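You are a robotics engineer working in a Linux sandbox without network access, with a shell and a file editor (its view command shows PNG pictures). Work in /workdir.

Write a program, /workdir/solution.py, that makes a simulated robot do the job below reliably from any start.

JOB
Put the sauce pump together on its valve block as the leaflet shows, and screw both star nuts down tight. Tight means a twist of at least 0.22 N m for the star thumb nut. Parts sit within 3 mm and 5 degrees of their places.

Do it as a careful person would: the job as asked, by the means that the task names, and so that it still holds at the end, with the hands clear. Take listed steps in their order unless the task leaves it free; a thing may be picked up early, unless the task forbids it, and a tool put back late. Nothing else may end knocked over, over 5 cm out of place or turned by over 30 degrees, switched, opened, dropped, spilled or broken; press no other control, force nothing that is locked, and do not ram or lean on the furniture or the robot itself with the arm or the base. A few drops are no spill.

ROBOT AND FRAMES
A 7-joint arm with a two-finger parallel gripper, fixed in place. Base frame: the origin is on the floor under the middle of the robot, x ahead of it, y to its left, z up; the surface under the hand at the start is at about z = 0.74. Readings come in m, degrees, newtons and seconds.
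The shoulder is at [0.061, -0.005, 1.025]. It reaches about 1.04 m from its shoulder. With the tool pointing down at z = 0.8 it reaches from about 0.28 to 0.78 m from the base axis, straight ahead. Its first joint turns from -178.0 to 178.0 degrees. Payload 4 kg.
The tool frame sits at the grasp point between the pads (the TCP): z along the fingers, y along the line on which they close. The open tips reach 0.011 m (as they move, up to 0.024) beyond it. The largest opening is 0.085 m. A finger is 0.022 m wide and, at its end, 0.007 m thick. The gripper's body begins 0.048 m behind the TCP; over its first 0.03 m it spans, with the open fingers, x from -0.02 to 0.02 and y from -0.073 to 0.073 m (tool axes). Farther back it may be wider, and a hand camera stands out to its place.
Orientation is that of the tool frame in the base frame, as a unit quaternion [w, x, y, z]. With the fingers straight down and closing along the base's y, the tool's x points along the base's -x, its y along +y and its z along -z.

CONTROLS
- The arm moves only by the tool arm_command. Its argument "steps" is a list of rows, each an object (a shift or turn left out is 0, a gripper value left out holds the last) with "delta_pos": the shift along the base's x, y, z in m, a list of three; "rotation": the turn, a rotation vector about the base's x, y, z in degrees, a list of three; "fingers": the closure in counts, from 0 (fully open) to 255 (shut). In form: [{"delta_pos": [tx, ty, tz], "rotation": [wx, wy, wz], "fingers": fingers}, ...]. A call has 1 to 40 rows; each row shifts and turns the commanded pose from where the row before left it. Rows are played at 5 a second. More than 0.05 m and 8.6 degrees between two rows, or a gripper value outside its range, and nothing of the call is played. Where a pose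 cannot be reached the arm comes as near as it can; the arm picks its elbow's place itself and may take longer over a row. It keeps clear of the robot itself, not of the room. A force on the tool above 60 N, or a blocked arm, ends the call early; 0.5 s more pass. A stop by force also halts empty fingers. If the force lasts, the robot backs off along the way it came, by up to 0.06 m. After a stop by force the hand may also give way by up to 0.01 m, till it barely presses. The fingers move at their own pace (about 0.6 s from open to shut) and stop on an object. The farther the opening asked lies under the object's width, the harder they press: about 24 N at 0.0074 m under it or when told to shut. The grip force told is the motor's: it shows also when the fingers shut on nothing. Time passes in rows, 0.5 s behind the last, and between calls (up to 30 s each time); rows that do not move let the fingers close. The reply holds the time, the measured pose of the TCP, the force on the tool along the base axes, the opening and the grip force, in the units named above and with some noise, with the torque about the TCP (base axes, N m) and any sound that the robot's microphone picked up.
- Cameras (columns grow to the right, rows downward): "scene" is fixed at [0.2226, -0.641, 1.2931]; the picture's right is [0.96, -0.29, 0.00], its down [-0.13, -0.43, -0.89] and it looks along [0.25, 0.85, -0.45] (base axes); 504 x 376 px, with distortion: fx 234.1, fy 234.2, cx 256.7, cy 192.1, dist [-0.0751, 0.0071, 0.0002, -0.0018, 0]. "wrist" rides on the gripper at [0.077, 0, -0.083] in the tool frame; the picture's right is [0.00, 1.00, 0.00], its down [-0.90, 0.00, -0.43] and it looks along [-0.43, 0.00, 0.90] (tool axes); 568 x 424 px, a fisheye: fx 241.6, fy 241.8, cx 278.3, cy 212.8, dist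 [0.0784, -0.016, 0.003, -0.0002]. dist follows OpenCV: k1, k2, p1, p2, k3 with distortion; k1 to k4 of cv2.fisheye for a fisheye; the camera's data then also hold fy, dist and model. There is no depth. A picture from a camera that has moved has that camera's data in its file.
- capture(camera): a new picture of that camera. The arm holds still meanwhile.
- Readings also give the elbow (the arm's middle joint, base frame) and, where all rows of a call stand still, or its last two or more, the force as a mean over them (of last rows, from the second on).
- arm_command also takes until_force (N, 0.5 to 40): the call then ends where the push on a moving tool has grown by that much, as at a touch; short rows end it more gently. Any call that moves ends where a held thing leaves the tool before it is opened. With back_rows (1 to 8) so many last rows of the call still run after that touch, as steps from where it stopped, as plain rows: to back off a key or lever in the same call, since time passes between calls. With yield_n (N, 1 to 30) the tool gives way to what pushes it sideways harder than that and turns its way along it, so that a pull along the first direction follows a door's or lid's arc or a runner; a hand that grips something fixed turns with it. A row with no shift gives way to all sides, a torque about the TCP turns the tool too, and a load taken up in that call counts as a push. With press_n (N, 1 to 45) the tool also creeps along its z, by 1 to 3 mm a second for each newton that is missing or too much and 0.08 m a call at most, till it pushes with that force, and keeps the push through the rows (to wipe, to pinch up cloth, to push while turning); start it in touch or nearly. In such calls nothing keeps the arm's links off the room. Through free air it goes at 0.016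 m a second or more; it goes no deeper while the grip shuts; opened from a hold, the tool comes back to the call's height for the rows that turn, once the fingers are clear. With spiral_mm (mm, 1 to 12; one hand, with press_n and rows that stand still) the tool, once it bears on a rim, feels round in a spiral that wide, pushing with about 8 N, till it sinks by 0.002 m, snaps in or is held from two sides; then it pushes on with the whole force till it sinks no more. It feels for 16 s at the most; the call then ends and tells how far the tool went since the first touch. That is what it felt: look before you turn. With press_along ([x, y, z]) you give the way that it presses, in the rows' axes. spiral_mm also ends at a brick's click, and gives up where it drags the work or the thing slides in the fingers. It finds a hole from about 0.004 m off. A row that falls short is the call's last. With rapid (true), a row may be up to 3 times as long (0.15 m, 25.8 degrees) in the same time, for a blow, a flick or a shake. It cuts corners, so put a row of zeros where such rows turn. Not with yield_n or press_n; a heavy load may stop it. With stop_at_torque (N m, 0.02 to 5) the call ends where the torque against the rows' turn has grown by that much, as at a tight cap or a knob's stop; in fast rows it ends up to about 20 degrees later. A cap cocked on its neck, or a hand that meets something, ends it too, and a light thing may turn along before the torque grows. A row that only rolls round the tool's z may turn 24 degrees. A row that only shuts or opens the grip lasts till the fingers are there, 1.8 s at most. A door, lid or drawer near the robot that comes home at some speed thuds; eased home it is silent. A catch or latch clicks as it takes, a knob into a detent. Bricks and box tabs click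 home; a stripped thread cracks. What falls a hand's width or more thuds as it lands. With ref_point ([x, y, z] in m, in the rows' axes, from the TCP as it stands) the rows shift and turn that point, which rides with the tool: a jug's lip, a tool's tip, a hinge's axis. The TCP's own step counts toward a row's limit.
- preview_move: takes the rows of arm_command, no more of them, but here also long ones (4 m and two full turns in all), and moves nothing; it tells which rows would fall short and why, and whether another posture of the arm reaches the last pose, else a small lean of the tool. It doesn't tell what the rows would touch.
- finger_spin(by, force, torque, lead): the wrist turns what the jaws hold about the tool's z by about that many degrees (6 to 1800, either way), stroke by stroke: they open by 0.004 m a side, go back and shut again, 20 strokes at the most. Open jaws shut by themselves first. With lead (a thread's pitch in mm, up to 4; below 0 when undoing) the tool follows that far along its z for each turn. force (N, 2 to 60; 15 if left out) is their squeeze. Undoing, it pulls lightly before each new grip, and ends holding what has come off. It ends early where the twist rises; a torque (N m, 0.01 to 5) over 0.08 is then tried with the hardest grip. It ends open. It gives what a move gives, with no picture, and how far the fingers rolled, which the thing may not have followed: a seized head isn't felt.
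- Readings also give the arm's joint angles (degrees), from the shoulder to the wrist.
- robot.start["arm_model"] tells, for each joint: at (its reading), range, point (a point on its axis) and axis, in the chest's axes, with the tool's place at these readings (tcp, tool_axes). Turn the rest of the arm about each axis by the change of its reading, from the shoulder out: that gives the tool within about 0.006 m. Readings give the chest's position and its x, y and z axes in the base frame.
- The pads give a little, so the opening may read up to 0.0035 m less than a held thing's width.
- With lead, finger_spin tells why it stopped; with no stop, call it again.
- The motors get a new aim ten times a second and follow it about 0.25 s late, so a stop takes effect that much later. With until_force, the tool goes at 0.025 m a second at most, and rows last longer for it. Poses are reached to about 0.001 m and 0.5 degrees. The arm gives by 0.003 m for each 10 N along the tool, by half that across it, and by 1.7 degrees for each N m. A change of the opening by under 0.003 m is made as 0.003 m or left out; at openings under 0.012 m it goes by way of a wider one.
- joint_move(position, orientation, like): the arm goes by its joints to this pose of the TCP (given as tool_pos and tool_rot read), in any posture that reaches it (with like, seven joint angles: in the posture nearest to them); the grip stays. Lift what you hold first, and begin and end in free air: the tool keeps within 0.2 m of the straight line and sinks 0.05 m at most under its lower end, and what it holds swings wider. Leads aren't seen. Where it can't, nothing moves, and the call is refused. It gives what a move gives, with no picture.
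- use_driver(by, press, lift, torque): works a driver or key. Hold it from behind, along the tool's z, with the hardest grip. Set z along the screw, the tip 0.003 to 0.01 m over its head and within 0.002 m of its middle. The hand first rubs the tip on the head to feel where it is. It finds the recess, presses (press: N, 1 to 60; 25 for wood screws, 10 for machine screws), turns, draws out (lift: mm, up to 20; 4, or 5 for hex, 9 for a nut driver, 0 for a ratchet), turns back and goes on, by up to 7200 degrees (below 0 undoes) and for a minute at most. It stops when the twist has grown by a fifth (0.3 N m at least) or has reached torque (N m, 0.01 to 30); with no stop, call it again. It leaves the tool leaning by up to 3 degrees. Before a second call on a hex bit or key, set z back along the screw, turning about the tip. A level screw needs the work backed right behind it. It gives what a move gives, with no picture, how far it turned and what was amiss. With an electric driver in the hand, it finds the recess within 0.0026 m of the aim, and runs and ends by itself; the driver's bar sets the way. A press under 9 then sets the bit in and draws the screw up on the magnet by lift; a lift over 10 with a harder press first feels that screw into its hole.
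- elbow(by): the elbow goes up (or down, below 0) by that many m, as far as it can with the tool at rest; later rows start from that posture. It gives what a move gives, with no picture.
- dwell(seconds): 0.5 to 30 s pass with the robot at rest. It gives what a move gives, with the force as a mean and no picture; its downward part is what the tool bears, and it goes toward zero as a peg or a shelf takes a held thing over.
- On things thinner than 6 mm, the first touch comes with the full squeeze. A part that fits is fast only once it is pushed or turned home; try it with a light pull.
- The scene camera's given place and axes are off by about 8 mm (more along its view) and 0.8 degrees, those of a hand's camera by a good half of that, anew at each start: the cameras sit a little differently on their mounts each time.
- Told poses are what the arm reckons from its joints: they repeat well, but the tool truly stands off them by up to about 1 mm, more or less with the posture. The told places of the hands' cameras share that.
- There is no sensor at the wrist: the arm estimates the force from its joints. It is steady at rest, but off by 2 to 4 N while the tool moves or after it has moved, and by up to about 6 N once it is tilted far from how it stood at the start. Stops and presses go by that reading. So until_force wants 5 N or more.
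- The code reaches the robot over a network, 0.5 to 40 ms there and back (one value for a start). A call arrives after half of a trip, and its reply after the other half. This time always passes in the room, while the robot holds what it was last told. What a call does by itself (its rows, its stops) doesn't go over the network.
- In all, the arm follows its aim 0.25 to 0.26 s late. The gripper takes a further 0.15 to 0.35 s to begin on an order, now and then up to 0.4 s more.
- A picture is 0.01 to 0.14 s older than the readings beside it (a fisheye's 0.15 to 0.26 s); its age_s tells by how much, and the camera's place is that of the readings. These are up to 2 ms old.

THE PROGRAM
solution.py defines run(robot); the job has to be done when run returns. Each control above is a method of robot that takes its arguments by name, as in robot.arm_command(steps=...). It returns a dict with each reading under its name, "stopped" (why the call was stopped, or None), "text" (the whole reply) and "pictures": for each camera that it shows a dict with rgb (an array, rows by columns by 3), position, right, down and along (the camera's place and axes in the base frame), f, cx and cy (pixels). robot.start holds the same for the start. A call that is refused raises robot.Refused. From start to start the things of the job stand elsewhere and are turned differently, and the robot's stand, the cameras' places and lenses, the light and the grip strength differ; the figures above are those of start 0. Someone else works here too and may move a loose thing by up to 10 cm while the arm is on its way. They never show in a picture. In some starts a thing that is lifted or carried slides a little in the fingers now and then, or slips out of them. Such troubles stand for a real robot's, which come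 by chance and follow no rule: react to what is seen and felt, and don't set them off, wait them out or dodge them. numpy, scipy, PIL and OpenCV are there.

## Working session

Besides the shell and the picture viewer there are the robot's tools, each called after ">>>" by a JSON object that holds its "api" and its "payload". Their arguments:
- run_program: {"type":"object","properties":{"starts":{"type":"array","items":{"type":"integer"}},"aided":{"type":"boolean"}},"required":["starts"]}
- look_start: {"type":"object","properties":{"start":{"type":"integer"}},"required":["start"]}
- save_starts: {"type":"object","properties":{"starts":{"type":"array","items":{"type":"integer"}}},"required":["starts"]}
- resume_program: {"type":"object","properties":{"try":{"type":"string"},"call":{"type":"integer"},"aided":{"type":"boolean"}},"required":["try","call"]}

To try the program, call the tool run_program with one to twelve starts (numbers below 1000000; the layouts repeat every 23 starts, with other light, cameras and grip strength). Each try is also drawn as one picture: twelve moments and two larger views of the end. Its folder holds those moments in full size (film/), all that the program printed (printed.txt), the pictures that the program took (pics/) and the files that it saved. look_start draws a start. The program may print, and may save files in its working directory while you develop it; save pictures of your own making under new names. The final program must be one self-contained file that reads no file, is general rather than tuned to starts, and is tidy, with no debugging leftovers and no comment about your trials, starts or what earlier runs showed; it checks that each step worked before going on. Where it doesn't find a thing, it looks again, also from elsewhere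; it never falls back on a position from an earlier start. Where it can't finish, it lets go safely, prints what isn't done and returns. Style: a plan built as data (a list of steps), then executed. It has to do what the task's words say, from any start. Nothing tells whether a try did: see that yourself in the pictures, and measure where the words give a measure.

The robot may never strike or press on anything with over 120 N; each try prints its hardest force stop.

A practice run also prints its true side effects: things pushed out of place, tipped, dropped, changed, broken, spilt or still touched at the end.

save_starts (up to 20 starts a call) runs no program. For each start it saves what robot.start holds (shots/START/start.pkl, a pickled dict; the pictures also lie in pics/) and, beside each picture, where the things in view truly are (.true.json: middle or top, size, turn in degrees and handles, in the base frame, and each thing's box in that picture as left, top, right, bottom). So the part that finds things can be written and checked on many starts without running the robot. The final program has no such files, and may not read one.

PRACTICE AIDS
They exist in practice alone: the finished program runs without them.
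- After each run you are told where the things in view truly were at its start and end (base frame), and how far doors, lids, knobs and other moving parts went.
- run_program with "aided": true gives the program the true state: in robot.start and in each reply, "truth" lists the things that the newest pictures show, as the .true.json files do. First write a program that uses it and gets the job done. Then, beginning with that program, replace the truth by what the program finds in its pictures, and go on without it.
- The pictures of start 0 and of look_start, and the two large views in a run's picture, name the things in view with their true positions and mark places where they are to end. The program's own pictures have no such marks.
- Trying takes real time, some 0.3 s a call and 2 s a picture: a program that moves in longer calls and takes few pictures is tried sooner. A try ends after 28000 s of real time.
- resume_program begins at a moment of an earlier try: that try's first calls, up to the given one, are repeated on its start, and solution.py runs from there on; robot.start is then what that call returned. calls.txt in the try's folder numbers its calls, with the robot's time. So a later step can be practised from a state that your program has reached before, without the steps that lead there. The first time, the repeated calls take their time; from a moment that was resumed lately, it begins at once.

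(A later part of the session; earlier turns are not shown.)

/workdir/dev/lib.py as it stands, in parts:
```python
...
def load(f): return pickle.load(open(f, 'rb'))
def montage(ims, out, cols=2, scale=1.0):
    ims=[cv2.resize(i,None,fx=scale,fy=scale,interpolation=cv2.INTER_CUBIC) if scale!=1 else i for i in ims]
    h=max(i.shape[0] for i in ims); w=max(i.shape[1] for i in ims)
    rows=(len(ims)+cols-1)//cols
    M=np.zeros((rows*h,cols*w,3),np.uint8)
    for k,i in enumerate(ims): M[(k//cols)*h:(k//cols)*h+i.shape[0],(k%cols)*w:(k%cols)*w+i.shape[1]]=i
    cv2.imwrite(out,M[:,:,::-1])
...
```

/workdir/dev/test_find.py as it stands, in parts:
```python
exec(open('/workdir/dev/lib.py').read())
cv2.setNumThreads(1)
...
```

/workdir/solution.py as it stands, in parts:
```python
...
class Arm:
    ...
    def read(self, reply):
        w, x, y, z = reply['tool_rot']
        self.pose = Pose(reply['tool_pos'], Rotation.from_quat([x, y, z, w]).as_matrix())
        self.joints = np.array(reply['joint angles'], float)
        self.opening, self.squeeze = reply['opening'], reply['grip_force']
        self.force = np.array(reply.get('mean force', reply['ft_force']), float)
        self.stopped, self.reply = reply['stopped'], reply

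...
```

```bash
cd /workdir; python3 - <<'E'
exec(open('/workdir/dev/lib.py').read())
ims=[load('runs/006_start0/e%d.pkl'%k)['pic']['rgb'][60:330,130:430] for k in range(21)]
for k,i in enumerate(ims):
    ims[k]=np.ascontiguousarray(i); cv2.putText(ims[k],str(k),(5,20),0,0.7,(255,255,0),2)
montage(ims,'view/a.png',6)
E
cat runs/006_start0/solution.py | tail -90; cut -c1-200 runs/006_start0/log.txt | tail -20
```

```text
        _, straight, _, axes = self.forward(q)
        y = axes[:, 5]; z = -axes[:, 4]; x = np.cross(y, z)
        F = np.stack([x, y, z], 2)
        M = F.transpose(0, 2, 1) @ R @ straight.transpose(0, 2, 1) @ F
        a = np.degrees(np.arctan2(M[:, 1, 2], M[:, 0, 2]))
        b = np.degrees(np.arccos(np.clip(M[:, 2, 2], -1, 1)))
        c = np.degrees(np.arctan2(M[:, 2, 1], -M[:, 2, 0]))
        q[:, 4], q[:, 5], q[:, 6] = -a, b, -c
        return q

    def inverse(self, p, R, swivel=0.0, q=None):
        p, R = np.atleast_2d(p), np.reshape(R, (-1, 3, 3))
        fresh = q is None
        q = self.seed(p, R, swivel) if fresh else np.array(np.atleast_2d(q), float)
        free = [0, 1, 3, 4, 5, 6]
        for _ in range(12):
            at, frame, points, axes = self.forward(q)
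            err = np.hstack([p - at, 0.3 * Rot.from_matrix(R @ frame.transpose(0, 2, 1)).as_rotvec()])
            J = np.concatenate([np.cross(axes, at[:, None] - points), 0.3 * axes], 2)[:, free]
            step = np.linalg.solve(J @ J.transpose(0, 2, 1) + 1e-5 * np.eye(6), J @ err[:, :, None])[:, :, 0]
            q[:, free] += np.clip(np.degrees(step), -15, 15)
        if fresh: q = wrap(q)
        margin = np.minimum(q - self.limits[:, 0], self.limits[:, 1] - q).min(1)
        return q, np.where(np.linalg.norm(err, axis=1) < 1e-3, margin, -99.0)

def jm(a, kin, p, R, quiet=False):
    best = None
    for sw in (0, 25, -25):
        q, m = kin.inverse(p, R, sw)
        sc = min(m[0], 12) - abs(sw) * 0.01
        if best is None or sc > best[0]: best = (sc, q[0])
    if best[0] < 0: print('no ik', p); return None
    t0 = a.rep['time_s']
    try:
        rep = a.take(a.r.joint_move(position=list(map(float, p)), orientation=R_quat(R), like=best[1].tolist()))
    except a.r.Refused as e:
        print('refused', p, e); return None
    if not quiet: print('jm', np.round((a.p - p) * 1000, 1), 'ang %.2f' % np.degrees(Rot.from_matrix(R @ a.R.T).magnitude()), 'q', np.round(best[1]), 'dq', np.round(rep['joint angles'] - best[1], 1), 'dt %.1f' % (rep['time_s'] - t0), rep['stopped'])
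    return rep

def tip(o): return math.sqrt(0.0575**2 - (o / 2 - 0.0057)**2) - 0.033
def counts(o): return int(np.clip(round(255 * (1 - o / 0.0853)), 0, 255))
def run(robot):
    import sys; sys.stdout = open('log.txt', 'w', buffering=1)
    np.set_printoptions(suppress=True,precision=4,linewidth=200)
    a = Arm(robot); kin = Kinematics(robot.start)
    aim = [None]
    def rep(tag):
        r = a.rep; print(tag, a.p, 'F', r['ft_force'], 'T', r['wrist_torque'], 'o', r['opening'], r['grip_force'], r['stopped'], {k: v for k, v in r.items() if k not in ('stopped','text','time_s','tool_pos','tool_rot','ft_force','wrist_torque','opening','grip_force','joint angles','elbow','chest position','chest axes','truth','pictures') and 'joints allow' not in k})
    def over(x, y, yaw, z=0.98):
        if a.p[2] < 0.97: a.go([*a.p[:2], 0.98], quiet=True)
        jm(a, kin, np.array([x, y, z]), down(yaw), True); aim[0] = np.array([x, y, z])
    def to(z, tag='', step=0.04, **kw):
        p = np.array([*aim[0][:2], z])
        rows = a.rows(p, a.R, step, p0=aim[0]) + ([] if kw else [{}])
        a.take(robot.arm_command(steps=rows, **kw)); aim[0] = p
        if a.rep['stopped']: aim[0][2] = a.p[2]
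        rep(tag)
    def grip(o): a.take(robot.arm_command(steps=[{'fingers': counts(o)}])); rep('grip %.3f' % o)
    def still(tag): a.take(robot.arm_command(steps=[{}] * 3)); rep(tag)
    BX, BY, TOP = 0.6452, 0.1194, 0.804
    grip(0.022)
    over(0.44, 0.1, 90); to(0.775); to(0.755, 'table', 0.002, until_force=5); still('..'); print('tip', tip(a.rep['opening']))
    a.take(robot.arm_command(steps=[{'delta_pos': [0, 0, 0.005]}, {}])); rep('up 5')
    # ball
    over(0.4186, 0.4126, 120); grip(0.04); to(0.80); to(0.743 + tip(0.022), 'ball', 0.005, until_force=6); grip(0.012); to(0.85); a.snap('e0')
    over(BX, BY, -30); to(0.85); a.snap('e1'); to(0.80, 'block', 0.002, until_force=5); still('..'); to(a.p[2] + 0.002); grip(0.034); to(0.88); a.snap('e2')
    # ring
    over(0.6117, 0.3566, 176); grip(0.058); to(0.81); to(0.759 + tip(0.039), 'ring', 0.005, until_force=6)
    for o in (0.042, 0.038, 0.034): grip(o)
    to(0.85); a.snap('e3')
    over(BX, BY, -30); to(0.85); a.snap('e4'); to(0.80, 'block', 0.002, until_force=5); still('..'); to(a.p[2] + 0.001); a.snap('e5'); grip(0.05); to(0.88); a.snap('e6')
    # cylinder
    over(0.515, 0.2032, 120); grip(0.062); to(0.85); to(0.79 + tip(0.04), 'cyl', 0.005, until_force=6); grip(0.03); to(0.9); a.snap('e7')
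    over(BX, BY, -30); to(0.89); a.snap('e8'); to(0.855, 'seat', 0.002, until_force=5); still('..'); to(0.855, 'seat', 0.001, until_force=15); still('..'); grip(0.056); to(0.95); a.snap('e9')
    # piston
    over(0.5315, 0.0757, 120); grip(0.035); to(0.87); to(0.815 + tip(0.01), 'pis', 0.005, until_force=6); grip(0.0); to(0.9); a.snap('e10')
    over(BX, BY, -30); a.snap('e11'); to(0.93, 'in', 0.002, until_force=5); still('..')
    for z in (0.92, 0.905, 0.89): to(z, 'in', 0.003, until_force=15); still('..')
    a.snap('e12'); grip(0.03); to(0.97); a.snap('e13')
    # yoke
    over(0.527, -0.1908, 92.49); grip(0.07); to(0.81); to(0.759 + tip(0.046), 'yoke', 0.005, until_force=6); grip(0.0); to(0.9); a.snap('e14')
    over(BX, BY, 90.06); to(0.93); a.snap('e15'); to(0.88, 'on', 0.002, until_force=5); still('..'); to(0.88, 'on', 0.002, until_force=10); still('..'); grip(0.062); to(0.98); a.snap('e16')
    # nut
    over(0.4312, -0.321, -167.5); grip(0.055); to(0.81); to(0.755 + tip(0.03), 'nut', 0.005, until_force=6); grip(0.0); to(0.9); a.snap('e17')
    over(BX, BY - 0.108, 120); to(0.94); a.snap('e18'); to(0.90, 'stud', 0.002, until_force=5); still('..')
    for k in range(4):
        a.take(robot.finger_spin(by=1800, force=15, torque=0.3, lead=1.25)); rep('spin'); print(a.rep['joint angles'])
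        if a.rep['stopped']: break
    a.snap('e19'); a.go([*a.p[:2], 0.98]); a.snap('e20')
.. [0.6459 0.1197 0.8905] F [-1.8, 0.1, 0.0] T [0.12, -0.27, 0.11] o 0.0461 23.6 None {'mean force': [-1.87, 0.13, 0.03]}
grip 0.062 [0.6459 0.1197 0.8905] F [-1.6, 0.1, 0.1] T [0.17, -0.27, 0.13] o 0.0615 0.1 None {'mean force': [-1.67, 0.18, -0.02]}
 [0.6454 0.119  0.9801] F [-0.7, 0.1, -0.4] T [0.16, -0.04, 0.01] o 0.0615 0.0 None {}
grip 0.055 [ 0.4308 -0.3215  0.98  ] F [-0.5, 1.2, 0.4] T [0.11, -0.07, -0.04] o 0.0548 0.1 None {'mean force': [-0.31, 1.17, 0.1]}
 [ 0.4311 -0.3211  0.8096] F [0.9, 1.5, 1.2] T [-0.05, 0.14, -0.12] o 0.0548 0.0 None {}
nut [ 0.431  -0.321   0.7779] F [-1.1, 0.7, 1.1] T [-0.1, -0.19, 0.18] o 0.0548 0.0 None {}
grip 0.000 [ 0.431  -0.321   0.7778] F [-1.2, 0.8, 1.0] T [-0.12, -0.21, 0.18] o 0.0336 23.6 None {'mean force': [-1.14, 0.83, 1.1]}
 [ 0.4311 -0.3209  0.9004] F [-3.4, 0.9, -0.3] T [-0.06, -0.47, -0.09] o 0.0336 23.8 None {}
 [0.6451 0.011  0.9401] F [-0.7, 1.1, -0.2] T [-0.05, -0.18, 0.0] o 0.0336 23.9 None {}
stud [0.6452 0.0123 0.9192] F [-0.4, 0.1, 2.2] T [0.19, -0.17, 0.17] o 0.0336 23.7 stopped in row 12: the force on the tool changed by as much as was asked; the commanded pose now lies on the row's li
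.. [0.6452 0.0123 0.9192] F [0.6, 2.1, 1.5] T [0.18, -0.16, 0.16] o 0.0336 23.7 None {'mean force': [0.23, 1.41, 1.78]}
spin [0.6448 0.012  0.9166] F [-1.4, 0.7, 1.2] T [-0.05, -0.16, 0.04] o 0.0508 0.0 None {'mean force': [-1.36, 0.66, 1.18], 'fingers rolled': 840.0, 'strokes': 6}
[18.5, 46.1, 37.5, 68.0, -28.4, 74.1, -162.7]
spin [0.6445 0.0121 0.9144] F [-1.3, 0.0, 1.1] T [0.1, -0.15, 0.0] o 0.0508 0.0 None {'mean force': [-1.49, 0.05, 1.17], 'fingers rolled': 720.0, 'strokes': 5}
[20.3, 46.6, 40.3, 68.8, -29.7, 73.7, -161.6]
spin [0.6448 0.0126 0.9134] F [-1.5, 1.1, -0.2] T [0.0, -0.37, -0.06] o 0.0508 0.2 None {'mean force': [-1.43, 1.19, -0.39], 'fingers rolled': 720.0, 'strokes': 5}
[21.4, 46.8, 41.5, 69.3, -29.9, 73.2, -161.7]
spin [0.645  0.0125 0.911 ] F [-1.8, 0.6, 0.2] T [0.07, -0.38, 0.14] o 0.0508 0.0 None {'mean force': [-1.83, 0.57, 0.11], 'fingers rolled': 720.0, 'strokes': 5}
[21.9, 47.3, 42.2, 69.0, -29.8, 73.5, -161.7]
go [0.645  0.0125 0.98  ] -> [0.6449 0.0115 0.9805] angerr 0.28 F [-0.1, 0.9, 0.4] open 0.0508 None []
```

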